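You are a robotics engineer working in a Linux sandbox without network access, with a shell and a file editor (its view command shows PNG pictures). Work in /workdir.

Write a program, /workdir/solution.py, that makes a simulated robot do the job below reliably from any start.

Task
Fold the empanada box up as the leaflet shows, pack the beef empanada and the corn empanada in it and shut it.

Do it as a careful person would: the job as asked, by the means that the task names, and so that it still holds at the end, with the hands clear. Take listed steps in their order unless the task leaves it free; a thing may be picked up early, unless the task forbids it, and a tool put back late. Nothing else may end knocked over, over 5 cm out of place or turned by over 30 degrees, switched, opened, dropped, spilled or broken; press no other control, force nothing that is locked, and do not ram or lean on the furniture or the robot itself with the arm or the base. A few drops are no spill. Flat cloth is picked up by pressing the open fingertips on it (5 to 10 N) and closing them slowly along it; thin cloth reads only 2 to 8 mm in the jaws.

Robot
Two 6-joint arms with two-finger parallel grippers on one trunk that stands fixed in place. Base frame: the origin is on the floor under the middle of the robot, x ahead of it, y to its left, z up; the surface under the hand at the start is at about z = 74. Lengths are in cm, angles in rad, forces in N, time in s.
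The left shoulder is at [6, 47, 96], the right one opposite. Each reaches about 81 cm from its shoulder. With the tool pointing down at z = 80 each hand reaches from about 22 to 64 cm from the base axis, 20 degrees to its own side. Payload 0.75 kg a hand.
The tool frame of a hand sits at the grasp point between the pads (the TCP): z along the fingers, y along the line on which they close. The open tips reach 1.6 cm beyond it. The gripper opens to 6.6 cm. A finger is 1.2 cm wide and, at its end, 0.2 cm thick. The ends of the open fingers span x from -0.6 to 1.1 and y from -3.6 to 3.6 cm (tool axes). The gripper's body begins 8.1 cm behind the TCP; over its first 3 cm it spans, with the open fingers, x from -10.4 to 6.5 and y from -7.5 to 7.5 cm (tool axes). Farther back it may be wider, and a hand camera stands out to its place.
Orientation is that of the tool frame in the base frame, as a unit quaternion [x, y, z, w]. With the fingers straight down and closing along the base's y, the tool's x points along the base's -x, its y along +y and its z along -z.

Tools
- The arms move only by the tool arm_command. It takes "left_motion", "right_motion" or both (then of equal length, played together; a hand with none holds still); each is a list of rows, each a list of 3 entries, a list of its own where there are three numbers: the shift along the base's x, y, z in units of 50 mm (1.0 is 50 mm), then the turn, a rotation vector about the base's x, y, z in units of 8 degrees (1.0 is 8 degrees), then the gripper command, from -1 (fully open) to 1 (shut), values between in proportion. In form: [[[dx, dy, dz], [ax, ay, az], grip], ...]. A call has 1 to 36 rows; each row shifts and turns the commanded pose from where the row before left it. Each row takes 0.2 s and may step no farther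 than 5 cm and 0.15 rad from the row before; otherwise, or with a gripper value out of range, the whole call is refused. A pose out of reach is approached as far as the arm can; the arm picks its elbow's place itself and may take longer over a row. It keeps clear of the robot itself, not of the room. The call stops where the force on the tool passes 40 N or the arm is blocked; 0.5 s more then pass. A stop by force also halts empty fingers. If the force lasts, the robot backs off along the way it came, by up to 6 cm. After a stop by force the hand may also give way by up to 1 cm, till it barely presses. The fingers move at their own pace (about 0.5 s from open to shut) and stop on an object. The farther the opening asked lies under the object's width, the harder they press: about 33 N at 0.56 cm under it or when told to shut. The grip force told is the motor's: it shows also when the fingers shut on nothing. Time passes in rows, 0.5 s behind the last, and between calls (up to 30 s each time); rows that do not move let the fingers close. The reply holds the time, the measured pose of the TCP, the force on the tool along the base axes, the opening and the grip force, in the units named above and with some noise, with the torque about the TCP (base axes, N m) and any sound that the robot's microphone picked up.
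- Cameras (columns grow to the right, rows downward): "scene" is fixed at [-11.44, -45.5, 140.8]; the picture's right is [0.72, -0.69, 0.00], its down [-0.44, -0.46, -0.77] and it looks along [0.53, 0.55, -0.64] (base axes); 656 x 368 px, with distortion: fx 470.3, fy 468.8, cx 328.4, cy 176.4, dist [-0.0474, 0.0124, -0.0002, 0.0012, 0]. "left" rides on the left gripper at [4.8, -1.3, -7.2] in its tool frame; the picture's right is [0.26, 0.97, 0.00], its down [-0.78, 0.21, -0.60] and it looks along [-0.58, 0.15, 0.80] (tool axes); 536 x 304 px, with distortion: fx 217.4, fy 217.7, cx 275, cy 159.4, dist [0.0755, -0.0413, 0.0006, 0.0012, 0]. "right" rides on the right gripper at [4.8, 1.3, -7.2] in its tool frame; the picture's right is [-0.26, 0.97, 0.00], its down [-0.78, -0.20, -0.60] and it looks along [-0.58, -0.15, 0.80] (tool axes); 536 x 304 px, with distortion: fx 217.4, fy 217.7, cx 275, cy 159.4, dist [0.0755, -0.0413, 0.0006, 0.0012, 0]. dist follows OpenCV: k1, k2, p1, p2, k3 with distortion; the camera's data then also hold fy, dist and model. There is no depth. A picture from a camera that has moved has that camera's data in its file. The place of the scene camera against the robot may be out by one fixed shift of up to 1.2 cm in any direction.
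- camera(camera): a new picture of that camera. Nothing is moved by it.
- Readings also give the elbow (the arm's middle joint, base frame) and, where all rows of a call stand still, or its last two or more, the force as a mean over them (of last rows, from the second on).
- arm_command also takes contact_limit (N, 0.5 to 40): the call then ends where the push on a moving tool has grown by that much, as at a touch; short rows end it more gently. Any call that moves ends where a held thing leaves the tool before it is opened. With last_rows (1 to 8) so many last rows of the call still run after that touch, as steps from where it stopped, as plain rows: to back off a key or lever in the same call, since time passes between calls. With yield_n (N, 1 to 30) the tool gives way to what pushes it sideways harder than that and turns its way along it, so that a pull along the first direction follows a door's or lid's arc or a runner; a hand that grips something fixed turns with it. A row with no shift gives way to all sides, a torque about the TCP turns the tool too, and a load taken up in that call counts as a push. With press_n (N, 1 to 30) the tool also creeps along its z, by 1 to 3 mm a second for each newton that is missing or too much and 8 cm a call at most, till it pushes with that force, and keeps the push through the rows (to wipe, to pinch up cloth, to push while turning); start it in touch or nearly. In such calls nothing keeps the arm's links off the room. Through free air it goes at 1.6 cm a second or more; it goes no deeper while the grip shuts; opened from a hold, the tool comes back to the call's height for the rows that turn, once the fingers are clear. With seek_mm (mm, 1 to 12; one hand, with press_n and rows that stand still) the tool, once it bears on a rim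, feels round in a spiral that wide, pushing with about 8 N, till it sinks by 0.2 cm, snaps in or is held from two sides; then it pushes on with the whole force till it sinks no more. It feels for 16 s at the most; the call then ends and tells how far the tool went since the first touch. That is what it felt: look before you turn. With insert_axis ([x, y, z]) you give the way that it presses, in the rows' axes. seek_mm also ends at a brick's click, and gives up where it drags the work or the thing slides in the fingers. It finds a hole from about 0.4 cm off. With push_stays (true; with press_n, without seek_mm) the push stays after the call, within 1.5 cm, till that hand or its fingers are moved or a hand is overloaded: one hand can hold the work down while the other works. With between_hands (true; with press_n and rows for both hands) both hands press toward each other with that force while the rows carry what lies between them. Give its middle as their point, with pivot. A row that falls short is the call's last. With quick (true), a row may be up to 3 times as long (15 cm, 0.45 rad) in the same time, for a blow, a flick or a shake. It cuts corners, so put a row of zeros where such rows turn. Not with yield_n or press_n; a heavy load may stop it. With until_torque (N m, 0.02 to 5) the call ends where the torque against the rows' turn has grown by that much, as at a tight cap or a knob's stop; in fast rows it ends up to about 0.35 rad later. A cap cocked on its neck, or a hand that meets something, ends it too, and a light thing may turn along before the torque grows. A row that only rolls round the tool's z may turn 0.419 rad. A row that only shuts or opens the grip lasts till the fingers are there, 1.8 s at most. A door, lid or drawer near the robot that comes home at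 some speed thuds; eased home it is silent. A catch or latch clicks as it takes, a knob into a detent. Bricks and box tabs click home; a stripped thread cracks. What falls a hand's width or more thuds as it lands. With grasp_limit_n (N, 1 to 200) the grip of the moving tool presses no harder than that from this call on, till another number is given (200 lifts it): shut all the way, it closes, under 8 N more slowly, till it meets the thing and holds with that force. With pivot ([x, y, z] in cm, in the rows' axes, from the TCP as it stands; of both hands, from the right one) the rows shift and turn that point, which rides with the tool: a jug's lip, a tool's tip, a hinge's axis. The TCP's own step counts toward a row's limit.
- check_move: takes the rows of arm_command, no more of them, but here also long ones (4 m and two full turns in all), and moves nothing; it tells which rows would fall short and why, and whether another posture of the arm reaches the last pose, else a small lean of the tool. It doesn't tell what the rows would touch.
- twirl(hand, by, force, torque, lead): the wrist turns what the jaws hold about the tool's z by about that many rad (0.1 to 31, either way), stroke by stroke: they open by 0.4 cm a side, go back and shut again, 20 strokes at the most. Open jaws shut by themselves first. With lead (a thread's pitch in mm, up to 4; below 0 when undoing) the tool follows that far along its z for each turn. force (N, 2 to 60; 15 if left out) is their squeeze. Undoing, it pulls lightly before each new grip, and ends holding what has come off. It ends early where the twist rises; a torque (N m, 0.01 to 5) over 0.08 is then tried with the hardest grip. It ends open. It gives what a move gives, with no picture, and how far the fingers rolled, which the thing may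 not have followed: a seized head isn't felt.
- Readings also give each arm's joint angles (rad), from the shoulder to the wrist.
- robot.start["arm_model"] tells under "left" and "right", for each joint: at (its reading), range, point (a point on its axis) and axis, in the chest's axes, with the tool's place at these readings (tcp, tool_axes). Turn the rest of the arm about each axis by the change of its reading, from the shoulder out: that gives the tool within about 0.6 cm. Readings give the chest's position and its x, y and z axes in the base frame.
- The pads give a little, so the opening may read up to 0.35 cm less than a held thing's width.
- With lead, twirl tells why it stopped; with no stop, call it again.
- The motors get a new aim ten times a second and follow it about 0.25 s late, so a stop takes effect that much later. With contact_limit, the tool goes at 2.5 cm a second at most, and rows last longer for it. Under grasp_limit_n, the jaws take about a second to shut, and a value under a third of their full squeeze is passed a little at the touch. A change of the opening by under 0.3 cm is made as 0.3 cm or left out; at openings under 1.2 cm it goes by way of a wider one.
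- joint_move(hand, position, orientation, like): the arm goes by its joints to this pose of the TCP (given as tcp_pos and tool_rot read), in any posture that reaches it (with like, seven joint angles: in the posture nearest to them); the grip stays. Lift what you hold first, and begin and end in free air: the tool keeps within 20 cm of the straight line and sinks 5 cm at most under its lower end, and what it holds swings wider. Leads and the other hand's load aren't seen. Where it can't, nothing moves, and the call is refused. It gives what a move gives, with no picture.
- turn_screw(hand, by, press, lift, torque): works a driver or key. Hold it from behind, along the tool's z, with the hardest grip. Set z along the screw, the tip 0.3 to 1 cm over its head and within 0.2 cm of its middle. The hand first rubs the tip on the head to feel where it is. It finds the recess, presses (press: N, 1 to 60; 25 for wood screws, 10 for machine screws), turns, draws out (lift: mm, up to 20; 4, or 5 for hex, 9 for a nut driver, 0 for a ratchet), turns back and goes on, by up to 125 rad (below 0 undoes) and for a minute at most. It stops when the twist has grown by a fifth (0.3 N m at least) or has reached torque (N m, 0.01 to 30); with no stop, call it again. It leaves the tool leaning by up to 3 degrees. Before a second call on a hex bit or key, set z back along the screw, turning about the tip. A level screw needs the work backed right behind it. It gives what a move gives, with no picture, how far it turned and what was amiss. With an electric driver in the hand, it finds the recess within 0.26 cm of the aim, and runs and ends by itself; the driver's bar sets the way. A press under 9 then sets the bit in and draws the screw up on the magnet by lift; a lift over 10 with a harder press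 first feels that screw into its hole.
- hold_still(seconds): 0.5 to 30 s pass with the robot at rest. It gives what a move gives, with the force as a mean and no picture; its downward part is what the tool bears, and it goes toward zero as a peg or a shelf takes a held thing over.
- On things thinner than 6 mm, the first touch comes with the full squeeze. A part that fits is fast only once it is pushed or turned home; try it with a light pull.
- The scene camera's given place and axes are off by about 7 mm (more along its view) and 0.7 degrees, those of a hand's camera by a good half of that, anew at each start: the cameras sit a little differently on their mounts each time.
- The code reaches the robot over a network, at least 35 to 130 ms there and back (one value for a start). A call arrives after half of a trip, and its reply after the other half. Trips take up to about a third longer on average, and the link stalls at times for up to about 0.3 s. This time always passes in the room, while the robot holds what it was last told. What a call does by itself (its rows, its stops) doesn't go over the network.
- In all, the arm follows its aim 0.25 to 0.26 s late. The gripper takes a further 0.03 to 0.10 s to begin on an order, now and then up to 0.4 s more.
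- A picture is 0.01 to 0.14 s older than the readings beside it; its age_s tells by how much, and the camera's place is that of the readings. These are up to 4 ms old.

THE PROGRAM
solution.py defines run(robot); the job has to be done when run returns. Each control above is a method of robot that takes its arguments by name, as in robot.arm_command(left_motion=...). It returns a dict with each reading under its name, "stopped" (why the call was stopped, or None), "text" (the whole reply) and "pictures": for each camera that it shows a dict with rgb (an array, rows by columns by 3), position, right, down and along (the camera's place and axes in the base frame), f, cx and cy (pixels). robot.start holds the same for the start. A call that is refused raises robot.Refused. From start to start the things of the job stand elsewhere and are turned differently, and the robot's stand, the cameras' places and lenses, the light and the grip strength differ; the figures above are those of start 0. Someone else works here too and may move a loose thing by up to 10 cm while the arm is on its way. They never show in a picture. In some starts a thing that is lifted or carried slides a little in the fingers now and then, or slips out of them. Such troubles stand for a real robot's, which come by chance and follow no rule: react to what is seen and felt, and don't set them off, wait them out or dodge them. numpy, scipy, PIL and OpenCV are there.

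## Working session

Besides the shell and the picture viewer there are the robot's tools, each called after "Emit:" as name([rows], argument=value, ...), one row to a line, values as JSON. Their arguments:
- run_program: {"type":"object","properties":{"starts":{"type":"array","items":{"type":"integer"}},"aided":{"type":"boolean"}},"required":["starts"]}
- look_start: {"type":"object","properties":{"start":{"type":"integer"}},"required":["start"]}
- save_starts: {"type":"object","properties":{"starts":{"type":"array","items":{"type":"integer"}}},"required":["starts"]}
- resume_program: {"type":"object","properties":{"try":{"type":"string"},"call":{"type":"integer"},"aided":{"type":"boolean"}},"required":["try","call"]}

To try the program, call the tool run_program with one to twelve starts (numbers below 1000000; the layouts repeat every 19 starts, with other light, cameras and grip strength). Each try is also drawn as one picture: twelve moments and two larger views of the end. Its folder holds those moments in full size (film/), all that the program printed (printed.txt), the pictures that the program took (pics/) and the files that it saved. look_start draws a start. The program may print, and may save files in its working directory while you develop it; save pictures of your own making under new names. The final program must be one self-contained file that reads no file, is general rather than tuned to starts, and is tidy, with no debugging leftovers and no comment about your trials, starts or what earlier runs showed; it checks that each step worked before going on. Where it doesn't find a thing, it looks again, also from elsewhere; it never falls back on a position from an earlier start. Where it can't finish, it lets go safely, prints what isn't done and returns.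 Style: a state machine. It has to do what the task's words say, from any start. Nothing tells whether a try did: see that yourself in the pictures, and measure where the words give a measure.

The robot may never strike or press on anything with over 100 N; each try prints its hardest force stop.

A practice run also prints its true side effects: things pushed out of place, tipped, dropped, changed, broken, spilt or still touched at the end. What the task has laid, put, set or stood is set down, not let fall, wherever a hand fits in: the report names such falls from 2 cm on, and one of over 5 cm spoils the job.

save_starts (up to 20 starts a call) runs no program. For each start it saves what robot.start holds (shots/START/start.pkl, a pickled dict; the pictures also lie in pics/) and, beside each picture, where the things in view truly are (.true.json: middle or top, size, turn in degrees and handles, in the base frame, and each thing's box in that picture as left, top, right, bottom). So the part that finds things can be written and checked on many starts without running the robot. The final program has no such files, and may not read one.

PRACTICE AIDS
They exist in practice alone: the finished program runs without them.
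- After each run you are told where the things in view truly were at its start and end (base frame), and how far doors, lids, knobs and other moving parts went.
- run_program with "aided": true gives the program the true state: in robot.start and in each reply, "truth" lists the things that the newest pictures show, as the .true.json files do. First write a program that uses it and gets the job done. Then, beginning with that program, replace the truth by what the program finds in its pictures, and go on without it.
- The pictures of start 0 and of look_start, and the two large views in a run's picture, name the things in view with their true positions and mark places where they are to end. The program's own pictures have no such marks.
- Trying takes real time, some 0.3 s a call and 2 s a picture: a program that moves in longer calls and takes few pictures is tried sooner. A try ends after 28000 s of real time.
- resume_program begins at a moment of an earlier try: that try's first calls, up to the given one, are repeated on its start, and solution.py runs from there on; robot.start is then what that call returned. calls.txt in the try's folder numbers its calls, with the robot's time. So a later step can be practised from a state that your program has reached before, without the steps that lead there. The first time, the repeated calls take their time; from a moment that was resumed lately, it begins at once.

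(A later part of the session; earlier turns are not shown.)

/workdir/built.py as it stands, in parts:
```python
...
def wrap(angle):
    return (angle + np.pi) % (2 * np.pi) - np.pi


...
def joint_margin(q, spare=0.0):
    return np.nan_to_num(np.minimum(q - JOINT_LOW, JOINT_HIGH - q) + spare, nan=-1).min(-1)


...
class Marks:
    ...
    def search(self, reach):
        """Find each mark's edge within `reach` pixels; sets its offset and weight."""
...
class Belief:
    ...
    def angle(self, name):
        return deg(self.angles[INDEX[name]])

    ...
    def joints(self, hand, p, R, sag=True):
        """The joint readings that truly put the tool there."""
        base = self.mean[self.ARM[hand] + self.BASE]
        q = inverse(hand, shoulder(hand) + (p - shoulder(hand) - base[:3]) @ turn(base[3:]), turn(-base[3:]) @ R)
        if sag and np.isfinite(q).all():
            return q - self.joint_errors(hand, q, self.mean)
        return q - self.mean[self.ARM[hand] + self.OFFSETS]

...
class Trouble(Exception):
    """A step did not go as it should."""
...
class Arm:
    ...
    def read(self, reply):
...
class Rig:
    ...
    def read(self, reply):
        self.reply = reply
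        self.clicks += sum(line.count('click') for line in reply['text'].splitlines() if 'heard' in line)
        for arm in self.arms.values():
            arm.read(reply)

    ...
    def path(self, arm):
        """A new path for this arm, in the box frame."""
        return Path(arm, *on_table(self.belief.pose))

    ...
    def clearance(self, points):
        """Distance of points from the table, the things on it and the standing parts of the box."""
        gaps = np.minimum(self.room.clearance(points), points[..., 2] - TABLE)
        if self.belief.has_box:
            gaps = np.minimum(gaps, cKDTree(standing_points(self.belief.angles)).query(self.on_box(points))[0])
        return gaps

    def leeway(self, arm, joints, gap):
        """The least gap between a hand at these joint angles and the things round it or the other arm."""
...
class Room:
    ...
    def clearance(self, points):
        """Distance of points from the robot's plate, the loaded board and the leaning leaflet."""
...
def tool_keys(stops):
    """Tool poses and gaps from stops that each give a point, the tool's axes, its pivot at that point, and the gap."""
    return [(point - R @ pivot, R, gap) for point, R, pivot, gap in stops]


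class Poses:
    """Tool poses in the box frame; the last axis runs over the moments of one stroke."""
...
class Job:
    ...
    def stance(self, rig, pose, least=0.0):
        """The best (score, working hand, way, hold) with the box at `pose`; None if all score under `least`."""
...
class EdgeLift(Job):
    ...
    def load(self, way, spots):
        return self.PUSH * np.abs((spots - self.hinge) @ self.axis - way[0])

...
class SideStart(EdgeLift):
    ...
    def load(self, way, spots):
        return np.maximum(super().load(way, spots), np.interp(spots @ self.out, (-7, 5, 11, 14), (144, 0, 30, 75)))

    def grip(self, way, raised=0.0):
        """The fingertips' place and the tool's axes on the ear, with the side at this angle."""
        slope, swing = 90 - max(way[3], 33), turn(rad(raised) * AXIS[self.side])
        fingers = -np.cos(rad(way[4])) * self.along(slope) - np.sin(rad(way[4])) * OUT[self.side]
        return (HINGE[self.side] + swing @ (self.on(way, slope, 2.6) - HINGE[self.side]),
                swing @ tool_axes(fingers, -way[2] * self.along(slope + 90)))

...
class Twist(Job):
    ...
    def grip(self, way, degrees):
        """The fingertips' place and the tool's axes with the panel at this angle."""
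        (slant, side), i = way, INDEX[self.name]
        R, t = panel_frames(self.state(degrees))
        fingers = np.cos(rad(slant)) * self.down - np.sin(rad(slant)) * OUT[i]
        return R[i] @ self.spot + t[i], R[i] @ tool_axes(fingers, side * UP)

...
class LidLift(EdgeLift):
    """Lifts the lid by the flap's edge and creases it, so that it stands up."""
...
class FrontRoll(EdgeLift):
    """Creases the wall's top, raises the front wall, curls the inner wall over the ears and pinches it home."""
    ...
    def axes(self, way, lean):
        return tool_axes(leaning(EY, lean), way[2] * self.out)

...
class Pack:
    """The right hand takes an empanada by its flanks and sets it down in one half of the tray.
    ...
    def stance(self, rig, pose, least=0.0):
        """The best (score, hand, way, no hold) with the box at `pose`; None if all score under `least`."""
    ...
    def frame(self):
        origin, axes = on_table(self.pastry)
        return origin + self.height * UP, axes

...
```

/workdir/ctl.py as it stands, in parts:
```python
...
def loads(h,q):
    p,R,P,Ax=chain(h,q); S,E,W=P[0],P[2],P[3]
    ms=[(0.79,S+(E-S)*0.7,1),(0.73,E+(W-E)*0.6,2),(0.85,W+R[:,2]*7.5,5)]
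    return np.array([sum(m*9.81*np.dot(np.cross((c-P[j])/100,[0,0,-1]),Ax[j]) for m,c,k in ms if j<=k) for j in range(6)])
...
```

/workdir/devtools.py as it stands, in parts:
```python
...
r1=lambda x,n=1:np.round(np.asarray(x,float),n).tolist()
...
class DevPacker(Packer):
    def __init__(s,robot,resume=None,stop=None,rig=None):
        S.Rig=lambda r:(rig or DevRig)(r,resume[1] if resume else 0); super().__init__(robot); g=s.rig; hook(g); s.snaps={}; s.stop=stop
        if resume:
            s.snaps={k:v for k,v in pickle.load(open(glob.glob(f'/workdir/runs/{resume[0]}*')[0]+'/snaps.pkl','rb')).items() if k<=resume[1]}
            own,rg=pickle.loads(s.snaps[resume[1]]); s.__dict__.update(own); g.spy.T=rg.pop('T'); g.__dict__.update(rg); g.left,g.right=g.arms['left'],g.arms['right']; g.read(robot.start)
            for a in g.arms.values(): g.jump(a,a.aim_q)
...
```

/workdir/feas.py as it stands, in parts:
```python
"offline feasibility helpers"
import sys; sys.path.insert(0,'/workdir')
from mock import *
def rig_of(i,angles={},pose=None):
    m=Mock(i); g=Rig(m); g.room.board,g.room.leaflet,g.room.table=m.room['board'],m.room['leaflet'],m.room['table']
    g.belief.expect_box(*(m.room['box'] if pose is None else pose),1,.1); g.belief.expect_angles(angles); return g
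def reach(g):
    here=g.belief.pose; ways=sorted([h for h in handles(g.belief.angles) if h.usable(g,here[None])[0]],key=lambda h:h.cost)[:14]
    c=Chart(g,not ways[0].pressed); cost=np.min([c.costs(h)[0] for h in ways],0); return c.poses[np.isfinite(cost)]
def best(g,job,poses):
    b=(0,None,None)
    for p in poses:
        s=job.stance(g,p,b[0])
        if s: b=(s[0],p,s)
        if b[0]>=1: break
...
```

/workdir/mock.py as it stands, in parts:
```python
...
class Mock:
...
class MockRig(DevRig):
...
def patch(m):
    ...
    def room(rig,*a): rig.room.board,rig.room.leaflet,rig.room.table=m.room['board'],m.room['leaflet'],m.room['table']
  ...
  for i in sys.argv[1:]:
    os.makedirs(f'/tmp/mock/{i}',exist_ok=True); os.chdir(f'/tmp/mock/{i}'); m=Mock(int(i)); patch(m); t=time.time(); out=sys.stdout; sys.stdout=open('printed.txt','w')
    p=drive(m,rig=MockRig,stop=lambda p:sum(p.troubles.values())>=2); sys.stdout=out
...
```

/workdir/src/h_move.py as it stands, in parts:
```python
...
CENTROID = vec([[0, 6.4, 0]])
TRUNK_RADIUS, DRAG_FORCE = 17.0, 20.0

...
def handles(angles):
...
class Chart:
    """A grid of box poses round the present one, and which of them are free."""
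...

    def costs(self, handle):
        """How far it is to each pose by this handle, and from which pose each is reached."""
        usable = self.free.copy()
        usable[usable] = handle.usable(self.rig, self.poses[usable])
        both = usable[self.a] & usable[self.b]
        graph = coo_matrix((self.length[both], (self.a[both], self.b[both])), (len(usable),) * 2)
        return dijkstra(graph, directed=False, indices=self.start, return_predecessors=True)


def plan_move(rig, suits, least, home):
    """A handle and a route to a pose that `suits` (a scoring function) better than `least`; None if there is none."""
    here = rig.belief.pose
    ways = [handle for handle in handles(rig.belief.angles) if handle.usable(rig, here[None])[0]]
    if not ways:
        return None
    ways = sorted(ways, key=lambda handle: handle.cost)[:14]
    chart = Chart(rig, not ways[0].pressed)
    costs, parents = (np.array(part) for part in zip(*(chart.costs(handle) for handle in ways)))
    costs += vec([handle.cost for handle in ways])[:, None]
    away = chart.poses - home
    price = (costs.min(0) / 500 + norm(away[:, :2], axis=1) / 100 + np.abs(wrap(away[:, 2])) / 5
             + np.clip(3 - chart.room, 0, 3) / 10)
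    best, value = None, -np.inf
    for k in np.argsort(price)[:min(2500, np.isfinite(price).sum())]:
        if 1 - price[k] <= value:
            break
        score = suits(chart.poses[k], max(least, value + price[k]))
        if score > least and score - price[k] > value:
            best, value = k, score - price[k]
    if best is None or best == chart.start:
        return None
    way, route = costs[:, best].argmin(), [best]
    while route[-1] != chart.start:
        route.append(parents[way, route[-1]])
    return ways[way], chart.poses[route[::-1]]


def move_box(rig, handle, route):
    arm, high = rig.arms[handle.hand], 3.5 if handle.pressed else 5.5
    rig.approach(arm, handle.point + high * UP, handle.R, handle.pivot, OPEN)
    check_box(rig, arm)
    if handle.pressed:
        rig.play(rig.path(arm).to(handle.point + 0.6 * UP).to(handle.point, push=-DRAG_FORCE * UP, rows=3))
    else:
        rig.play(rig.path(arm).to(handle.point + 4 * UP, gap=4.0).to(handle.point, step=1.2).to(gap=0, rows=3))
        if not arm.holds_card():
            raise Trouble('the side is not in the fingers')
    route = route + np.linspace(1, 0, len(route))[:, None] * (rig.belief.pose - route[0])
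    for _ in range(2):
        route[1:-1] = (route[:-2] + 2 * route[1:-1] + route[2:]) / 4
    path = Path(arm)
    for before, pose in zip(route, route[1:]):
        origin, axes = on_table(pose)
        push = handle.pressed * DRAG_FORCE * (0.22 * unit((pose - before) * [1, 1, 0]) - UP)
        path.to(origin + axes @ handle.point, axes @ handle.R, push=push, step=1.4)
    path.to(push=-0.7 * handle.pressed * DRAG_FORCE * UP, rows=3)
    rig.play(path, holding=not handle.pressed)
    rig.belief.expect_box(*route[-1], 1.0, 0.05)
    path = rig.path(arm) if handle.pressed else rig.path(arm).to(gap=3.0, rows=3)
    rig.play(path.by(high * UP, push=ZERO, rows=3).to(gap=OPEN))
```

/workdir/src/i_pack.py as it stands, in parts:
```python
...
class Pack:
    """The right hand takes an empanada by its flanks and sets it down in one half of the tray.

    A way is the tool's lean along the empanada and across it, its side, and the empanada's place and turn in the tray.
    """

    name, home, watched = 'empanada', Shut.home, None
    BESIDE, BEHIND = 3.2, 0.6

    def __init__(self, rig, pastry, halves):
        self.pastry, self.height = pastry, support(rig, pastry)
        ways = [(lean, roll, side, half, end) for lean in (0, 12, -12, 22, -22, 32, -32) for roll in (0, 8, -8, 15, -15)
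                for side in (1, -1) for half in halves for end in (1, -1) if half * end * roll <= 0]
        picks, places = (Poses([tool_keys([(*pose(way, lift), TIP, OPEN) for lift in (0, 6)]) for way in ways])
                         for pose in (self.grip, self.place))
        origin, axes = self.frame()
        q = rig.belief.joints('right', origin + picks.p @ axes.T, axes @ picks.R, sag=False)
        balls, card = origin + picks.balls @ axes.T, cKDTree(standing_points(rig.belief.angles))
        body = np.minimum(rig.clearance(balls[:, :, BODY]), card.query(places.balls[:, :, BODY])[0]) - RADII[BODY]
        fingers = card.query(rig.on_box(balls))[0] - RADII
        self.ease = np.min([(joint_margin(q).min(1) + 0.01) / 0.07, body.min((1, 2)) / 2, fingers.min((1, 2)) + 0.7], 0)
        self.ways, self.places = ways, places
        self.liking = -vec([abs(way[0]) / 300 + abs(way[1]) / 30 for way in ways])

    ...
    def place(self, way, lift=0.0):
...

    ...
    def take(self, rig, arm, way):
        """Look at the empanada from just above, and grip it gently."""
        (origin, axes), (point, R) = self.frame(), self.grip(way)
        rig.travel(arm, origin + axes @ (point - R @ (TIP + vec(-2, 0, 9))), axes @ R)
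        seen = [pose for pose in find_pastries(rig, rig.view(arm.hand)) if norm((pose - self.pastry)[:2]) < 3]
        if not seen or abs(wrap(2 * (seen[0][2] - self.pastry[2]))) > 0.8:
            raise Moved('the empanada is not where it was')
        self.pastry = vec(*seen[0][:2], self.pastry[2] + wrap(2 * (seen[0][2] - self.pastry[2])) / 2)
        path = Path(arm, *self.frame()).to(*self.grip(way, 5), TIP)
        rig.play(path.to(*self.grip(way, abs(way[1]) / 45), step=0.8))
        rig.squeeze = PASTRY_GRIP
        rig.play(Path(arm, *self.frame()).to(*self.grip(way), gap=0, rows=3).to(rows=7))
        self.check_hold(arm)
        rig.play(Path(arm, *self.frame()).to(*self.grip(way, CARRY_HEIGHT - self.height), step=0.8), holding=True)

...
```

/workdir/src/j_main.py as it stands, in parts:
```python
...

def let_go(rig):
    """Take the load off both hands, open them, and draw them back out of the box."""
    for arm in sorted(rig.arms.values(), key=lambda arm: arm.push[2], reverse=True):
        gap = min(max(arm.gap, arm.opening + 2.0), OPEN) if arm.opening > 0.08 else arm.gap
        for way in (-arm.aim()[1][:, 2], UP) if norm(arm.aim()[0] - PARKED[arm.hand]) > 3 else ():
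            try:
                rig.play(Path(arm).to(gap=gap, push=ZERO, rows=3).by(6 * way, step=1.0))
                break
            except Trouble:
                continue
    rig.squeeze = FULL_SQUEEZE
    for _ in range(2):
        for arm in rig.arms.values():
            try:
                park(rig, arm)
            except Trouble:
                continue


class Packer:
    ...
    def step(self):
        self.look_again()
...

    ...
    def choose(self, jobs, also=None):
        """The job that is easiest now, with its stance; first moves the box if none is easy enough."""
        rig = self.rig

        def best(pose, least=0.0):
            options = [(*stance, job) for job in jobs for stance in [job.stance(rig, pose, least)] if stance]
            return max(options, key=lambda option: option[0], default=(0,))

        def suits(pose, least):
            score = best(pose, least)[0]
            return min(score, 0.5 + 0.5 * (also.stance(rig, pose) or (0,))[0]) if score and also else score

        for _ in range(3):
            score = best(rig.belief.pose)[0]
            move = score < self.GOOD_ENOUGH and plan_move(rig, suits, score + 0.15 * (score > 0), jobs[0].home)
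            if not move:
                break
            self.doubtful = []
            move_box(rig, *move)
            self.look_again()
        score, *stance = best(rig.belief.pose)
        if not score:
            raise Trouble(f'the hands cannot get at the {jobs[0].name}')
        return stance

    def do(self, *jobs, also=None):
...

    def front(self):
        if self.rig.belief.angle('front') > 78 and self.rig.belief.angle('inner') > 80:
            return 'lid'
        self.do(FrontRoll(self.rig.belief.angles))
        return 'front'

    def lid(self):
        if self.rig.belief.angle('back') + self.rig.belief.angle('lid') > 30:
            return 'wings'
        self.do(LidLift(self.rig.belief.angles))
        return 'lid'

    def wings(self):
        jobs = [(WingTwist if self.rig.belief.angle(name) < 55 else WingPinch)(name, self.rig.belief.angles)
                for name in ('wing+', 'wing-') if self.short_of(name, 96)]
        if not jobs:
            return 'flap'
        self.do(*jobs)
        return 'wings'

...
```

```bash
cd /workdir && cat src/g_look.py
```

```text
# ---------------------------------------------------------------- finding things

def pose_grid(centre, spans, steps):
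    axes = [c + step * np.arange(-int(span / step), int(span / step) + 1) for c, span, step in zip(centre, spans, steps)]
    return np.stack(np.meshgrid(*axes, indexing='ij'), -1)


def placed(poses, points):
    """Points of a thing's own frame in the base frame, for each of its poses (x, y, yaw) on the table."""
    c, s = np.cos(poses[..., 2:]), np.sin(poses[..., 2:])
    x, y, z = points.T
    return np.stack([poses[..., :1] + c * x - s * y, poses[..., 1:2] + s * x + c * y, TABLE + z + 0 * c], -1)


def ring(half, count=9):
    """Points along the four sides of a rectangle."""
    shares = np.linspace(-1, 1, count)
    return vec([[x * half[0], y * half[1], 0] for s in (1, -1) for k in shares for x, y in ((s, k), (k, s))])


def locate(belief, views, inside, outside, material, centre, spans):
    """The pose at which the points `inside` show a thing's material and those `outside` the table, and a score."""
    def scores(poses, blur):
        total = 0
        for view in views:
            own = getattr(view, material)
            for points, image in ((inside, own - view.table), (outside, view.table - own)):
                pixels, depth = view.project(placed(poses, points), *belief.camera(view))
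                values = view.sample(cv2.GaussianBlur(image, (0, 0), blur), pixels)
                total = total + (np.nan_to_num(values) * (depth > 3)).mean(1) / 2
        return total

    steps = vec(2, 2, 0.1)
    for blur in (4, 2, 1):
        poses = pose_grid(centre, spans, steps).reshape(-1, 3)
        found = np.concatenate([scores(part, blur) for part in np.array_split(poses, 1 + len(poses) // 8000)])
        centre, spans, steps = poses[found.argmax()], 1.4 * steps, steps / 3
    return centre, found.max()


def locate_box(belief, view, centre, spans):
    frames, eye = panel_frames(belief.angles), belief.camera(view)[1]
    inside = card_points(belief.angles)[0][len(EDGE_POINT[::2]):][::3]
    rim = (apply(frames[0][EDGE_PANEL], EDGE_POINT) + frames[1][EDGE_PANEL])[::3] * [1, 1, 0]
    outside = np.concatenate([rim + 1.6 * way for way in (EX, -EX, EY, -EY)])
    origin, axes = on_table(centre)
    for above in (outside + 40 * UP, np.tile((eye - origin) @ axes, (len(outside), 1))):
        covered = [first_panel(frames, a, (p - a)[None])[0][0] >= 0 for a, p in zip(above, outside)]
        outside = outside[~np.array(covered)]
    return locate(belief, [view], inside, outside[::len(outside) // 70 + 1], 'pale', centre, spans)


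def locate_board(belief, views, centre=(42, -18, 0), spans=(22, 30, 1.6)):
    inside = np.concatenate([ring(BOARD_HALF - 0.8, 6), ring(BOARD_HALF - 3.5, 3)]) + 0.8 * UP
    return locate(belief, views, inside, ring(BOARD_HALF + 1.5, 7), 'wood', centre, spans)


def locate_leaflet(belief, views, centre=(62, 15, 0), spans=(18, 36, 0.8)):
    up = unit(vec(LEAFLET_DEEP, 0, LEAFLET_HIGH))
    foot = np.outer(np.linspace(-1, 1, 13), EY) * (LEAFLET_HALF - 1)
    ends = vec([s * (LEAFLET_HALF - 1) * EY + k * up for s in (1, -1) for k in (2, 4, 6, 9)])
    inside = np.concatenate([foot + 1.0 * up, ends, foot[::3] + 12 * up, foot[::3] + 24 * up])
    return locate(belief, views, inside, np.concatenate([foot - 1.2 * EX, ends * [1, 1.12, 1]]), 'pale', centre, spans)


def locate_table(belief, views):
    """The convex outline of the table top, as far as it shows."""
    cells = pose_grid((45, 15), (35, 75), (1, 1))
    points = np.concatenate([cells, np.full(cells.shape[:2] + (1,), TABLE)], -1)
    green = np.zeros(cells.shape[:2], np.uint8)
    for view in views:
        pixels, depth = view.project(points, *belief.camera(view))
        shown = (np.nan_to_num(view.sample(view.table, pixels)) > 0.7) & (depth > 3)
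        green |= cv2.morphologyEx(shown.astype(np.uint8), cv2.MORPH_OPEN, np.ones((3, 3)))
    count, labels, stats, _ = cv2.connectedComponentsWithStats(green)
    large = np.flatnonzero(stats[1:, cv2.CC_STAT_AREA] > 0.2 * stats[1:, cv2.CC_STAT_AREA].max(initial=0)) + 1
    if len(large) == 0:
        return None
    return cv2.convexHull(cells[np.isin(labels, large)].astype(np.float32))[:, 0].astype(float)


def match_box(belief, view, guess=None):
    """Fit the box model to a view, from the believed pose or from a guess; absorbs a good fit and tells so."""
    R, t, jacobian, before = belief.prediction(view)
    start = None
    if guess is not None:
        (axes, eye), (origin, turned) = belief.camera(view), on_table(guess)
        start = np.concatenate([(eye - origin) @ turned - t, rotvec(turned.T @ axes @ R.T), np.zeros(COUNT)])
    fit = fit_box(view, R, t, belief.angles, before, start)
    if fit is None:
        return False
    change, after, view.marks = fit
    matched, shown = view.marks.matched.sum(), (~view.marks.hidden).sum()
    good = matched >= max(20, 0.6 * shown) and change @ np.linalg.solve(before, change) < 60
    if good:
        belief.absorb(jacobian, before, change, after)
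    return good


def find_box(belief, views, centre, spans):
    """Search the views for the box round a pose; the belief with the box there, or None if the model fits nowhere."""
    halves = [vec(0, 0, 0), vec(0, 0, np.pi)] if spans[2] > 1.5 else [ZERO]
    guesses = [(*locate_box(belief, view, centre + half, spans), view) for view in views for half in halves]
    for pose, _, view in sorted(guesses, key=lambda guess: -guess[1]):
        trial = copy.deepcopy(belief)
        trial.expect_box(*pose, 3, 0.12)
        if match_box(trial, view) and view.marks.matched.sum() > 45:
            return trial
    return None


def resemblance(view, R, t, angles):
    """How well the box with these hinge angles explains a view from R, t (box frame), by its area and its edges."""
    covered = np.zeros(view.pale.shape, np.uint8)
    for outline, axes, shift in zip(OUTLINE, *panel_frames(angles)):
        pixels = view.project(np.insert(outline, 2, HALF, 1) @ axes.T + shift, R, t)[0]
        cv2.fillConvexPoly(covered, (8 * pixels).round().astype(np.int32), 1, shift=3)
    area = (view.pale * view.backdrop - view.table)[covered > 0].sum() * (norm(t) / view.focal[0])**2
    marks = Marks(view, R, t, angles)
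    if len(marks.kind) == 0:
        return 0.6 * area
    marks.search(4)
    edges = marks.weight * np.exp(-(marks.offset / 3)**2) - 0.25 * ~marks.hidden
    return 0.6 * area + edges[marks.kind != CREASE].sum() * min(1, 40 / norm(t))


def scan_hinges(belief, views, names):
    """Try these hinges at all angles; they stay as expected unless the views clearly speak for others."""
    cameras = []
    for view in views:
        R, t, _, covariance = belief.prediction(view)
        fit = fit_box(view, R, t, belief.angles, covariance)
        if fit is not None:
            cameras.append((view, turn(fit[0][3:6]) @ R, t + fit[0][:3], fit[0][6:]))
    expected = angles = belief.angles

    def score(option):
        return (sum(resemblance(view, R, t, option + change) for view, R, t, change in cameras)
                - np.interp(deg(np.abs(option - expected)), (0, 8, 25, 125), (0, 0.6, 4, 6)).sum())

    for name in names * min(len(names), 2):
        options = [with_angle(angles, name, a) for a in range(0, 126, 3 if name in ('back', 'lid') else 6)]
        if name == 'back':
            slope = deg(angles[INDEX['back']] + angles[INDEX['lid']])
            options += [with_stand(angles, a, slope) for a in range(0, 93, 4)]
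        angles = max([angles] + options, key=score)
    belief.expect_angles({name: deg(angles[INDEX[name]]) for name in names})


def explain(belief, views, names):
    """The belief after scanning these hinges and fitting the box to the views; None if it fits none."""
    best, most = None, -np.inf
    for guess in [{'flap': angle} for angle in LIFTED_FLAP] if 'flap' in names else [{}]:
        trial = copy.deepcopy(belief)
        trial.expect_angles(guess)
        scan_hinges(trial, views, names)
        if sum(view.marks.matched.sum() for view in views if match_box(trial, view)) > 40:
            score = sum(resemblance(view, *trial.camera_on_box(view), trial.angles) for view in views)
            best, most = (trial, score) if score > most else (best, most)
    return best


# ---------------------------------------------------------------- looking

CAMERA_PLACE = vec(4.8, 0, -7.2)
PARKED = {'left': vec(27, 42, 100), 'right': vec(27, -38, 100)}
LOOKOUTS = {'left': ((38, 22), (46, 36), (36, 6)), 'right': ((42, -20), (48, -8), (34, -30))}


class Moved(Trouble):
    """A thing is not where it was."""


def parked(hand):
    return PARKED[hand], tool_axes(-UP, turn_z(SIGN[hand] * 0.4) @ EY)


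def park(rig, *arms):
    for arm in arms:
        if norm(arm.aim()[0] - PARKED[arm.hand]) > 3:
            rig.travel(arm, *parked(arm.hand))


def viewpoints(rig, arm, target, distances, aims=(43,)):
    """Reachable tool poses, with their joint angles, from which a hand's camera sees a point so far off the fingers."""
    eyes = vec([CAMERA_PLACE + distance * turn_y(-rad(aim)) @ UP for distance in distances for aim in aims])
    R = vec([tool_axes(leaning(toward, lean), np.cross(UP, toward))
             for toward in turn_z(rad(np.arange(0, 360, 20))) @ EX for lean in (-30, -15, 0, 15, 30)])
    p, R = np.concatenate([target - R @ eye for eye in eyes]), np.concatenate([R] * len(eyes))
    q = rig.belief.joints(arm.hand, p, R, sag=False)
    clear = (rig.clearance(hand_balls(p, R, OPEN)) - RADII).min(1)
    good = (joint_margin(q) > 0.1) & (clear > 4) & (np.abs(q[:, 3]) < 1.3) & (q[:, 4] > 0.5) & (p[:, 2] > TABLE + 11)
    return p[good], R[good], q[good]


def look_with(rig, arm, picture=None):
    view = rig.view(arm.hand, picture)
    if arm.opening > OPEN - 0.1:
        arm.view, arm.mounted = view, arm.mounted or rig.belief.calibrate_mount(view)
    return view


def look_from_best(rig, arm, p, R, costs):
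    """A view from the cheapest of these tool poses that the hand can get to."""
    park(rig, rig.arms[OTHER[arm.hand]])
    for k in np.argsort(costs)[:5]:
        try:
            rig.travel(arm, p[k], R[k])
            return look_with(rig, arm)
        except NoWay:
            continue
    raise NoWay(f'the {arm.hand} hand has no place to look from')


def look_down(rig, arm, spot):
    """A view of a spot of the table by a hand's camera, as steeply from above as the arm can."""
    p, R, q = viewpoints(rig, arm, vec(*spot[:2], TABLE + 2), (30,), (24,))
    return look_from_best(rig, arm, p, R, norm(q - arm.q, axis=1) / 8 + R[:, 2] @ turn_y(-rad(24)) @ UP)


def doubt(rig, arm, p, R, names):
    """How uncertain the box's place and these hinges would be after a look from this tool pose."""
    view, (origin, axes) = arm.view, on_table(rig.belief.pose)
    eye, aim = p + R @ view.mount[1], R @ view.mount[0]
    marks = Marks(view, axes.T @ aim, (eye - origin) @ axes, rig.belief.angles)
    if len(marks.kind) == 0:
        return np.inf
    covered = view.sample(cv2.dilate(view.covered.astype(np.float32), np.ones((25, 25))), marks.pixels)
    backed = (marks.kind != OUTLINE_EDGE) | rig.room.bare_table(eye, view.rays(marks.pixels, aim))
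    jacobian = marks.jacobian[backed & (covered == 0)] / 4
    watched = np.isin(NAMES, names)
    prior = np.concatenate([[0.8] * 3, [0.02] * 3, np.where(watched, 0.4, 0.04)])
    spread = np.sqrt(np.diag(np.linalg.inv(jacobian.T @ jacobian + np.diag(prior**-2))))
    return 3 * spread[:3].sum() + deg(spread[6:][watched]).sum() + 100 / (10 + len(jacobian))


def look_at_hinges(rig, names, earlier):
    """A view that shows the box and these hinges well, from another side than the earlier views."""
    origin, axes = on_table(rig.belief.pose)
    points, panels = card_points(rig.belief.angles)
    shown = np.isin(panels, [INDEX[name] for name in names or ['floor']])
    target, choices = origin + axes @ (0.7 * points[shown].mean(0) + 0.3 * points.mean(0)), []
    for arm in rig.arms.values():
        p, R, q = viewpoints(rig, arm, target, (30,), (22, 43))
        costs = vec([doubt(rig, arm, *pose, names) for pose in zip(p, R)]) + norm(q - arm.q, axis=1) / 2
        for view in earlier:
            costs += np.maximum(20 - norm(p + R @ CAMERA_PLACE - view.t, axis=1), 0)
        choices.append((costs.min(initial=np.inf) + (arm is rig.right), arm, p, R, costs))
    return look_from_best(rig, *min(choices, key=lambda choice: choice[0])[1:])


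def inspect(rig, names=()):
    """Bring the box's pose and these hinges up to date; what is not as expected is looked at again."""
    belief, names, views = rig.belief, list(names), []
    belief.loosen_box(0.8, 0.04)
    for look in range(4):
        views.append(look_at_hinges(rig, names, views))
        if look == 0:
            views.append(rig.view('scene'))
        found = explain(belief, views, names)
        if found is None:
            moved = find_box(belief, views[-2:], belief.pose, (14, 14, 0.7))
            if moved is not None:
                belief.expect_box(*moved.pose, 0.8, 0.04)
                found = explain(belief, views, names)
        if found is not None and (look > 0 or np.abs(found.angles - belief.angles).max() < rad(9)):
            belief.take_over(found)
            return
    raise Trouble('the box was not found')


def check_box(rig, arm, close_look=True):
    """See that the box is still there just before a hand touches it, and refine its pose by that hand's camera."""
    before = rig.belief.pose
    rig.belief.loosen_box(0.4, 0.02)
    for camera in (arm.hand, 'scene') if close_look else ['scene']:
        view = rig.view(camera)
        if match_box(rig.belief, view):
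            if norm((rig.belief.pose - before) * [1, 1, 15]) > 2.0:
                raise Moved('the box has shifted')
            if view.marks.matched.sum() > 35:
                return
        elif rig.wary and view.marks is not None and (~view.marks.hidden).sum() > 35:
            raise Moved('the box is not where it was')


def calibrate(rig, arm, count):
    """Look at the box in several different postures, which tells the arm's errors; returns the views."""
    origin, axes = on_table(rig.belief.pose)
    middle = origin + 6 * axes[:, 1]
    nearer = middle + 9 * axes[:, 1] * np.sign((shoulder(arm.hand) - middle) @ axes[:, 1])
    p, R, q = (np.concatenate(part) for part in zip(*(viewpoints(rig, arm, spot, (27, 34)) for spot in (middle, nearer))))
    views, tried, weights = [], [arm.q], vec(1, 1, 1, 1.5, 1.5, 0.6)
    while len(views) < count and len(tried) <= count + 3 and len(q):
        view = look_from_best(rig, arm, p, R, -cdist(q * weights, vec(tried) * weights).min(1))
        tried.append(arm.q)
        if match_box(rig.belief, view) or match_box(
                rig.belief, view, locate_box(rig.belief, view, rig.belief.pose, (7, 7, 0.25))[0]):
            views.append(view)
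    return views


def map_room(rig, views):
    board, board_score = locate_board(rig.belief, views)
    leaflet, leaflet_score = locate_leaflet(rig.belief, views)
    rig.room.board = board if board_score > 0.5 else None
    rig.room.leaflet = leaflet if leaflet_score > 0.5 else None
    rig.room.table = locate_table(rig.belief, views)


def survey(rig):
    """Find the table, the box, the board and the leaflet, and learn the arms' and cameras' errors."""
    pictures = rig.robot.start['pictures']
    views = [rig.view('scene', pictures['scene'])] + [look_with(rig, arm, pictures[arm.hand]) for arm in rig.arms.values()]
    for arm in rig.arms.values():
        rig.jump(arm, inverse(arm.hand, *parked(arm.hand)))
    views.append(rig.view('scene'))
    map_room(rig, views)
    anywhere = vec(40, 20, 0), (20, 28, np.pi / 2)
    found = find_box(rig.belief, [view for view in views if view.camera != 'right'], *anywhere)
    for spot in LOOKOUTS['left']:
        if found is None:
            views.append(look_down(rig, rig.left, spot))
            found = find_box(rig.belief, views[-1:], *anywhere)
    if found is None:
        raise Trouble('the box was not found')
    rig.belief.take_over(found)
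    for view in views:
        match_box(rig.belief, view)
    map_room(rig, views)
    views += calibrate(rig, rig.left, 4) + calibrate(rig, rig.right, 4)
    for spot in LOOKOUTS['right']:
        views.append(look_down(rig, rig.right, spot))
        map_room(rig, views)
        if rig.room.board is not None:
            break
```

```bash
cd /workdir && python3 - <<'EOF'
import re
p='src/j_main.py'; s=open(p).read()
old=s[s.index("    def front(self):"):s.index("    def wings(self):")]
new='''    def front(self):
        rig = self.rig
        if rig.belief.angle('front') > 78 and rig.belief.angle('inner') > 80:
            return 'lid'
        try:
            self.do(FrontRoll(rig.belief.angles))
        except OutOfReach:
            if self.lid() == 'wings':  # with its lid up the box is shorter and can go nearer to the other hand
                raise
        return 'front'

    def lid(self):
        if self.rig.belief.angle('back') + self.rig.belief.angle('lid') > 30:
            return 'wings'
        self.do(LidLift(self.rig.belief.angles))
        return 'lid'

'''
s=s.replace(old,new)
s=s.replace("raise Trouble(f'the hands cannot get at the {jobs[0].name}')","raise OutOfReach(f'the hands cannot get at the {jobs[0].name}')")
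s=s.replace('''def let_go(rig):''','''class OutOfReach(Trouble):
    """There is no place for the box at which the hands can do a step."""


def let_go(rig):''')
open(p,'w').write(s)
EOF
cat > /tmp/f6.py <<'EOF'
import sys,os; sys.path.insert(0,'/workdir')
from mock import *
i=int(sys.argv[1]); os.chdir(f'/tmp/mock/{i}'); m=Mock(i); patch(m)
snaps=pickle.load(open('snaps.pkl','rb')); own,rg=pickle.loads(snaps[max(snaps)]); rg.pop('T')
g=Rig(m); g.__dict__.update(rg); g.left,g.right=g.arms['left'],g.arms['right']
print('board',r1(g.room.board,2),'leaflet',r1(g.room.leaflet,2),'box',r1(g.belief.pose,2))
for pastry in m.loose:
  for halves in ([1],[-1]):
    job=Pack(g,pastry,halves); st=job.stance(g,g.belief.pose); way=st[2]
    (origin, axes), (point, R) = job.frame(), job.grip(way)
    for off in (ZERO,vec(-2,0,9),vec(0,0,7)):
        p=origin + axes @ (point - R @ (TIP + off)); q=g.belief.joints('right',p,axes@R)
        print(r1(pastry,2),way,r1(off),r1(q,2),f'{joint_margin(q):.2f}',f'{g.leeway(g.right,[q],OPEN):.1f}')
EOF
python3 /tmp/f6.py 10; python3 /tmp/f6.py 15
```

```text
board [53.56, -13.33, -1.19] leaflet [65.78, 29.44, -0.3] box [35.54, 8.95, 6.31]
[58.4, -11.0, -1.08] (-22, 15, 1, 1, -1) [0.0, 0.0, 0.0] [0.47, 1.1, 0.78, 0.45, 1.05, 1.31] 0.09 -1.3
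[58.4, -11.0, -1.08] (-22, 15, 1, 1, -1) [-2.0, 0.0, 9.0] [0.44, 0.86, 0.96, 0.44, 1.13, 1.32] 0.33 6.4
[58.4, -11.0, -1.08] (-22, 15, 1, 1, -1) [0.0, 0.0, 7.0] [0.42, 0.92, 0.92, 0.45, 1.11, 1.29] 0.27 3.9
board [46.44, -20.0, 1.44] leaflet [68.89, 1.67, -0.17] box [36.49, 12.98, 0.01]
[51.8, -19.4, -1.57] (-32, 15, 1, 1, -1) [0.0, 0.0, 0.0] [0.37, 0.68, 1.71, 1.0, 0.52, 1.03] 0.32 -1.4
[51.8, -19.4, -1.57] (-32, 15, 1, 1, -1) [-2.0, 0.0, 9.0] [0.32, 0.42, 1.84, 0.83, 0.63, 1.18] 0.43 6.0
[51.8, -19.4, -1.57] (-32, 15, 1, 1, -1) [0.0, 0.0, 7.0] [0.3, 0.49, 1.83, 0.9, 0.6, 1.09] 0.40 3.3
[51.8, -19.4, -1.57] (-32, 0, 1, -1, -1) [0.0, 0.0, 0.0] [0.33, 0.79, 1.48, 0.75, 0.83, 1.39] 0.40 -0.9
[51.8, -19.4, -1.57] (-32, 0, 1, -1, -1) [-2.0, 0.0, 9.0] [0.27, 0.59, 1.51, 0.66, 0.98, 1.48] 0.60 6.7
[51.8, -19.4, -1.57] (-32, 0, 1, -1, -1) [0.0, 0.0, 7.0] [0.26, 0.64, 1.54, 0.69, 0.94, 1.42] 0.55 3.9
[41.9, -18.2, -1.83] (32, -15, -1, 1, 1) [0.0, 0.0, 0.0] [0.73, 1.16, 0.72, -0.11, 1.86, -0.65] 0.03 -1.4Traceback (most recent call last):
  File "/tmp/f6.py", line 9, in <module>
    job=Pack(g,pastry,halves); st=job.stance(g,g.belief.pose); way=st[2]
                                                                   ~~^^^
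TypeError: 'NoneType' object is not subscriptable
Traceback (most recent call last):
  File "/tmp/f6.py", line 13, in <module>
    print(r1(pastry,2),way,r1(off),r1(q,2),f'{joint_margin(q):.2f}',f'{g.leeway(g.right,[q],OPEN):.1f}')
                                                                       ~~~~~~~~^^^^^^^^^^^^^^^^^^
  File "/workdir/src/c_motion.py", line 230, in leeway
    gaps = self.clearance(balls)
  File "/workdir/src/c_motion.py", line 223, in clearance
    gaps = np.minimum(gaps, cKDTree(standing_points(self.belief.angles)).query(self.on_box(points))[0])
                            ~~~~~~~~~~~~~~~~~~~~~~~~~~~~~~~~~~~~~~~~~~~~~~~~~~^^^^^^^^^^^^^^^^^^^^^
  File "scipy/spatial/_ckdtree.pyx", line 794, in scipy.spatial._ckdtree.cKDTree.query
ValueError: 'x' must be finite, check for nan or inf values
```

```bash
cd /workdir && python3 - <<'EOF'
p='src/i_pack.py'; s=open(p).read()
s=s.replace('''        picks, places = (Poses([tool_keys([(*pose(way, lift), TIP, OPEN) for lift in (0, 6)]) for way in ways])
                         for pose in (self.grip, self.place))
''','''        picks = Poses([tool_keys([(*self.grip(way), TIP, OPEN), (*self.grip(way, 6), TIP, OPEN),
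                                  (*self.grip(way), self.SIGHT, OPEN)]) for way in ways])
        places = Poses([tool_keys([(*self.place(way, lift), TIP, OPEN) for lift in (0, 6)]) for way in ways])
''')
s=s.replace("    BESIDE, BEHIND = 3.2, 0.6\n","    BESIDE, BEHIND, SIGHT = 3.2, 0.6, TIP + vec(-2, 0, 9)\n")
s=s.replace("(point - R @ (TIP + vec(-2, 0, 9)))","(point - R @ self.SIGHT)")
open(p,'w').write(s)
EOF
time ./mockall 1 3 10 15; cut -c1-330 /tmp/mockall.txt
```

```text
                 ~~~~~~~~~^^
                 ~~~~~~~~~^^
                 ~~~~~~~~~^^
                ~~~~~~~~~~~~^^
                ~~~~~~~~~~~~^^
                ~~~~~~~~~~~~^^
           ~~~~~~~~~~^^^^^^^^^^^^^^^^^^^^^^^^^^^^^^^^^^^^^^^^^^^^^^^^^^^^^^^^^^^^^^^^^^^^^^^^^^^
           ~~~~~~~~~~^^^^^^^^^^^^^^^^^^^^^^^^^^^^^^^^^^^^^^^^^^^^^^^^^^^^^^^^^^^^^^^^^^^^^^^^^^^
           ~~~~~~~~~~^^^^^^^^^^^^^^^^^^^^^^^^^^^^^^^^^^^^^^^^^^^^^^^^^^^^^^^^^^^^^^^^^^^^^^^^^^^
           ~~~~~~~~~~~~~~~~~~~~~~~~~^^
           ~~~~~~~~~~~~~~~~~~~~~~~~~^^
           ~~~~~~~~~~~~~~~~~~~~~~~~~^^
         ~~~~~^^
         ~~~~~^^
         ~~~~~^^
    body = np.minimum(rig.clearance(balls[:, :, BODY]), card.query(places.balls[:, :, BODY])[0]) - RADII[BODY]
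    body = np.minimum(rig.clearance(balls[:, :, BODY]), card.query(places.balls[:, :, BODY])[0]) - RADII[BODY]
    body = np.minimum(rig.clearance(balls[:, :, BODY]), card.query(places.balls[:, :, BODY])[0]) - RADII[BODY]
    job = Pack(rig, pastry, [half for half in (1, -1) if half not in taken])
    job = Pack(rig, pastry, [half for half in (1, -1) if half not in taken])
    job = Pack(rig, pastry, [half for half in (1, -1) if half not in taken])
    p=drive(m,rig=MockRig,stop=lambda p:sum(p.troubles.values())>=2); sys.stdout=out
    p=drive(m,rig=MockRig,stop=lambda p:sum(p.troubles.values())>=2); sys.stdout=out
    p=drive(m,rig=MockRig,stop=lambda p:sum(p.troubles.values())>=2); sys.stdout=out
    return getattr(self, self.state)()
    return getattr(self, self.state)()
    return getattr(self, self.state)()
    self.state = self.step()
    self.state = self.step()
    self.state = self.step()
    try: p.run()
    try: p.run()
    try: p.run()
    try: return super().step()
    try: return super().step()
    try: return super().step()
  File "/workdir/devtools.py", line 110, in step
  File "/workdir/devtools.py", line 110, in step
  File "/workdir/devtools.py", line 110, in step
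  File "/workdir/devtools.py", line 118, in drive
  File "/workdir/devtools.py", line 118, in drive
  File "/workdir/devtools.py", line 118, in drive
  File "/workdir/mock.py", line 47, in <module>
  File "/workdir/mock.py", line 47, in <module>
  File "/workdir/mock.py", line 47, in <module>
  File "/workdir/src/i_pack.py", line 68, in __init__
  File "/workdir/src/i_pack.py", line 68, in __init__
  File "/workdir/src/i_pack.py", line 68, in __init__
  File "/workdir/src/j_main.py", line 204, in pack
  File "/workdir/src/j_main.py", line 204, in pack
  File "/workdir/src/j_main.py", line 204, in pack
  File "/workdir/src/j_main.py", line 48, in run
  File "/workdir/src/j_main.py", line 48, in run
  File "/workdir/src/j_main.py", line 48, in run
  File "/workdir/src/j_main.py", line 64, in step
  File "/workdir/src/j_main.py", line 64, in step
  File "/workdir/src/j_main.py", line 64, in step
Traceback (most recent call last):
Traceback (most recent call last):
Traceback (most recent call last):
ValueError: operands could not be broadcast together with shapes (168,3,8) (168,2,8) 
ValueError: operands could not be broadcast together with shapes (168,3,8) (168,2,8) 
ValueError: operands could not be broadcast together with shapes (168,3,8) (168,2,8) 
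3 front 555s 214c 55p cpu37 M Sir0.3 M Sil0.2 M Fol0.8 M Fol0.8 Eal1.0 Eal0.9 Eal0.7 M Eal1.0 !! front: OutOfReach the hands cannot get at the lid @ front lid do choose choose !! front: OutOfReach the hands cannot get at the lid @ front lid do choose choose
real	1m34.236s
user	2m39.550s
sys	0m11.335s
```

```bash
cd /workdir && python3 - <<'EOF'
p='src/i_pack.py'; s=open(p).read()
s=s.replace('''        body = np.minimum(rig.clearance(balls[:, :, BODY]), card.query(places.balls[:, :, BODY])[0]) - RADII[BODY]
''','''        body = np.concatenate([rig.clearance(balls), card.query(places.balls)[0]], 1)[:, :, BODY] - RADII[BODY]
''')
open(p,'w').write(s)
p='src/h_move.py'; s=open(p).read()
s=s.replace('''    for k in np.argsort(price)[:min(2500, np.isfinite(price).sum())]:
        if 1 - price[k] <= value:
            break
''','''    for number, k in enumerate(np.argsort(price)[:np.isfinite(price).sum()]):
        if 1 - price[k] <= value or (number > 2500 and best is not None):
            break
''')
open(p,'w').write(s)
EOF
time ./mockall 1 3 10 15; cut -c1-330 /tmp/mockall.txt | tail -12
```

```text
1 done 1242s 502c 122p cpu77 M Sil0.7 M Fol0.5 M Sil0.6 M Fol0.8 Eal1.0 Eal1.0 Eal1.0 Eal0.9 M M Lil0.6 M Frl0.1 Wir0.7 Wir1.0 M Wir1.0 Wir1.0 M M M Fll0.6 M Bal1.0 Par1.0 Par1.0 Shl0.5
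3 done 1290s 535c 130p cpu92 M Sir0.3 M Sil0.2 M Fol0.8 M Fol0.8 Eal1.0 Eal0.9 Eal0.7 M Eal1.0 M M M Lil0.7 M Frl0.1 Wir1.0 Wir1.0 M Wir0.9 Wir0.9 M M M Fll0.7 M Bal1.0 M Par0.7 M Par0.8 Shl0.5
10 done 1144s 473c 113p cpu47 M Sir1.0 M Fol0.8 M Sil0.7 M Fol0.8 Eal1.0 Eal1.0 Eal0.9 Eal0.9 M Frl0.6 Lir1.0 M Wir1.0 Wir1.0 M Wir1.0 Wir1.0 M Flr1.0 Bar1.0 M Par1.0 Par1.0 Shl1.0
15 done 1144s 463c 110p cpu44 Sil0.7 Sil0.7 M Fol0.9 M Fol0.8 Eal1.0 Eal1.0 Eal1.0 Eal1.0 M Frl0.6 Lir1.0 M Wir1.0 Wir1.0 M Wir1.0 Wir1.0 M Flr1.0 Bar0.8 M Par1.0 M Par1.0 Shl0.9
real	2m17.336s
user	4m0.262s
sys	0m17.098s
```

```bash
cd /workdir && python3 - <<'EOF'
p='src/h_move.py'; s=open(p).read()
old=s[s.index("    def costs(self, handle):"):s.index("def move_box(")]
new='''    def search(self, ways):
        """How far it is to each pose by these handles, changing between them as needed.

        The graph has one layer of poses with the box let go, and one for each handle.
        """
        count, edges = len(self.poses), []
        for layer, handle in enumerate(ways, 1):
            usable = self.free.copy()
            usable[usable] = handle.usable(self.rig, self.poses[usable])
            both, places = usable[self.a] & usable[self.b], np.flatnonzero(usable)
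            edges += [(self.a[both] + layer * count, self.b[both] + layer * count, self.length[both]),
                      (places, places + layer * count, np.full(len(places), (handle.cost + REGRIP) / 2))]
        a, b, length = (np.concatenate(part) for part in zip(*edges))
        graph = coo_matrix((length, (a, b)), ((len(ways) + 1) * count,) * 2)
        costs, self.parents = dijkstra(graph, directed=False, indices=self.start, return_predecessors=True)
        return costs[:count]

    def first_leg(self, goal):
        """The number of the first handle on the way to a pose, and the poses along which it takes the box."""
        nodes = [goal]
        while nodes[0] != self.start:
            nodes.insert(0, self.parents[nodes[0]])
        layers, places = np.divmod(nodes[1:], len(self.poses))
        return layers[0] - 1, self.poses[places[:(layers == 0).argmax()]]


def plan_move(rig, suits, least, home):
    """A handle and a route toward a pose that `suits` (a scoring function) better than `least`; None if there is none."""
    ways = [handle for handle in sorted(handles(rig.belief.angles), key=lambda handle: handle.cost)
            if not handle.pressed or handle.usable(rig, rig.belief.pose[None])[0]][:48]
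    if not ways:
        return None
    chart = Chart(rig, not ways[0].pressed)
    away = chart.poses - home
    price = (chart.search(ways) / 500 + norm(away[:, :2], axis=1) / 100 + np.abs(wrap(away[:, 2])) / 5
             + np.clip(3 - chart.room, 0, 3) / 10)
    price[chart.start] = np.inf
    best, value = None, -np.inf
    for k in np.argsort(price)[:np.isfinite(price).sum()]:
        if 1 - price[k] <= value:
            break
        score = suits(chart.poses[k], max(least, value + price[k]))
        if score > least and score - price[k] > value:
            best, value = k, score - price[k]
    if best is None:
        return None
    way, route = chart.first_leg(best)
    return ways[way], route


'''
s=s.replace(old,new)
s=s.replace("TRUNK_RADIUS, DRAG_FORCE = 17.0, 20.0","TRUNK_RADIUS, DRAG_FORCE, REGRIP = 17.0, 20.0, 40.0")
open(p,'w').write(s)
p='src/j_main.py'; s=open(p).read()
s=s.replace("        for _ in range(3):\n            score = best(rig.belief.pose)[0]","        for _ in range(4):\n            score = best(rig.belief.pose)[0]")
open(p,'w').write(s)
p='feas.py'; s=open(p).read()
old=s[s.index("def reach(g):"):s.index("def best(")]
s=s.replace(old,'''def reach(g):
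    ways=sorted(handles(g.belief.angles),key=lambda h:h.cost)[:48]
    c=Chart(g,not ways[0].pressed); return c.poses[np.isfinite(c.search(ways))]
''')
open(p,'w').write(s)
EOF
time ./mockall 1 3 4 11; cut -c1-330 /tmp/mockall.txt | tail -12; grep -h "^JOB" /tmp/mock/1/log.txt | cut -c1-130
```

```text
1 done 1214s 475c 113p cpu78 M Sil0.7 M Fol0.5 M Sil0.6 M Fol0.8 Eal1.0 Eal1.0 Eal1.0 Eal0.9 M Lil1.0 M Frl0.1 Wir0.7 Wir1.0 M Wir1.0 Wir1.0 M Fll1.0 M Bal1.0 Par1.0 Par1.0 Shl0.5
3 done 1253s 496c 118p cpu81 M Sir0.3 M Sil0.2 M Fol0.8 M Fol0.8 Eal1.0 Eal0.9 Eal0.7 M Eal1.0 M Lil0.7 M Frl0.1 Wir1.0 Wir1.0 M Wir0.9 Wir0.9 M Fll1.0 M Bal1.0 M Par0.7 M Par0.8 Shl0.5
4 done 1205s 497c 116p cpu54 Sir1.0 M Fol0.8 M M Sir0.9 M M Fol0.6 Eal1.0 Eal1.0 Eal1.0 Eal0.9 M Frl0.6 Lir0.8 M Wir1.0 Wir1.0 M Wir1.0 Wir1.0 M Flr0.9 M Bal1.0 Par1.0 Par0.6 Shl0.5
11 done 1205s 481c 116p cpu56 M Sil0.6 M Fol0.8 M Sil0.7 M Fol0.8 Eal1.0 Eal1.0 Eal1.0 Eal0.9 M Frl0.4 M M Lil1.0 Wil1.0 Wil1.0 M Wir1.0 Wir1.0 M Flr1.0 M Bal1.0 Par1.0 Par1.0 Shl0.5
JOB SideStart back ear+ 0.71 left (0, 0, -1, 14, 28) hold ([-0.0, 25.3], 40) at [48.9, 33.8],161 cpu1
JOB Fold side+ 0.54 left (-5.7, 30, -1, 22) hold ([-3.3, 19.5], 40) at [44.4, 29.8],161 cpu2
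JOB SideStart back ear- 0.64 left (0, 0, -1, 14, 28) hold ([-3.3, 25.3], 40) at [41.4, 39.8],151 cpu9
JOB Fold side- 0.80 left (5.7, 30, 1, 22) hold ([3.3, 16.6], 31) at [39.9, 27.8],161 cpu3
JOB Ear front ear+ 1.00 left (0, -1) hold ([3.3, 16.6], 31) at [39.9, 27.8],161 cpu0
JOB Ear front ear- 1.00 left (0, -1) hold ([3.3, 16.6], 31) at [39.9, 27.8],161 cpu0
JOB Ear back ear+ 1.00 left (0, 1) hold ([-3.3, 22.4], -18) at [39.9, 27.8],161 cpu0
JOB Ear back ear- 0.98 left (0, 1) hold ([3.3, 25.3], 5) at [39.9, 27.8],161 cpu0
JOB LidLift lid 1.00 left (-3.5, 0, 1, 22) hold ([-0.0, -0.8], -18) at [35.4, 7.8],311 cpu7
JOB FrontRoll top 0.14 left (0, 0, 1, 22) hold ([-2.0, 3.5], 40) at [35.4, 17.8],181 cpu12
JOB WingTwist wing+ 0.79 right (33, -1) hold ([-0.0, 2.1], 5) at [35.4, 17.8],181 cpu0
JOB WingPinch wing+ 1.00 right 1 hold ([-0.0, 5.0], 5) at [35.4, 17.8],181 cpu0
JOB WingTwist wing- 1.00 right (33, 1) hold ([-0.0, 2.1], 5) at [38.4, 19.8],161 cpu3
JOB WingPinch wing- 1.00 right 1 hold ([-0.0, 5.0], 5) at [38.4, 19.8],161 cpu0
JOB FlapTwist flap 1.00 left (18, 1) hold ([-0.0, -0.8], 31) at [33.9, 7.8],291 cpu6
JOB BackWall back 1.00 left 1 hold ([0.0, -7.6], 0) at [35.4, 9.8],361 cpu3
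JOB Pack empanada 1.00 right (-22, 0, 1, -1, -1) hold None at [35.4, 9.8],361 cpu0
JOB Pack empanada 1.00 right (-22, 15, 1, 1, -1) hold None at [35.4, 9.8],361 cpu0
JOB Shut shutting 0.58 left -1 hold ([0.0, -8.0], 20) at [35.4, 9.8],361 cpu0
real	2m17.374s
user	4m6.749s
sys	0m18.092s
```

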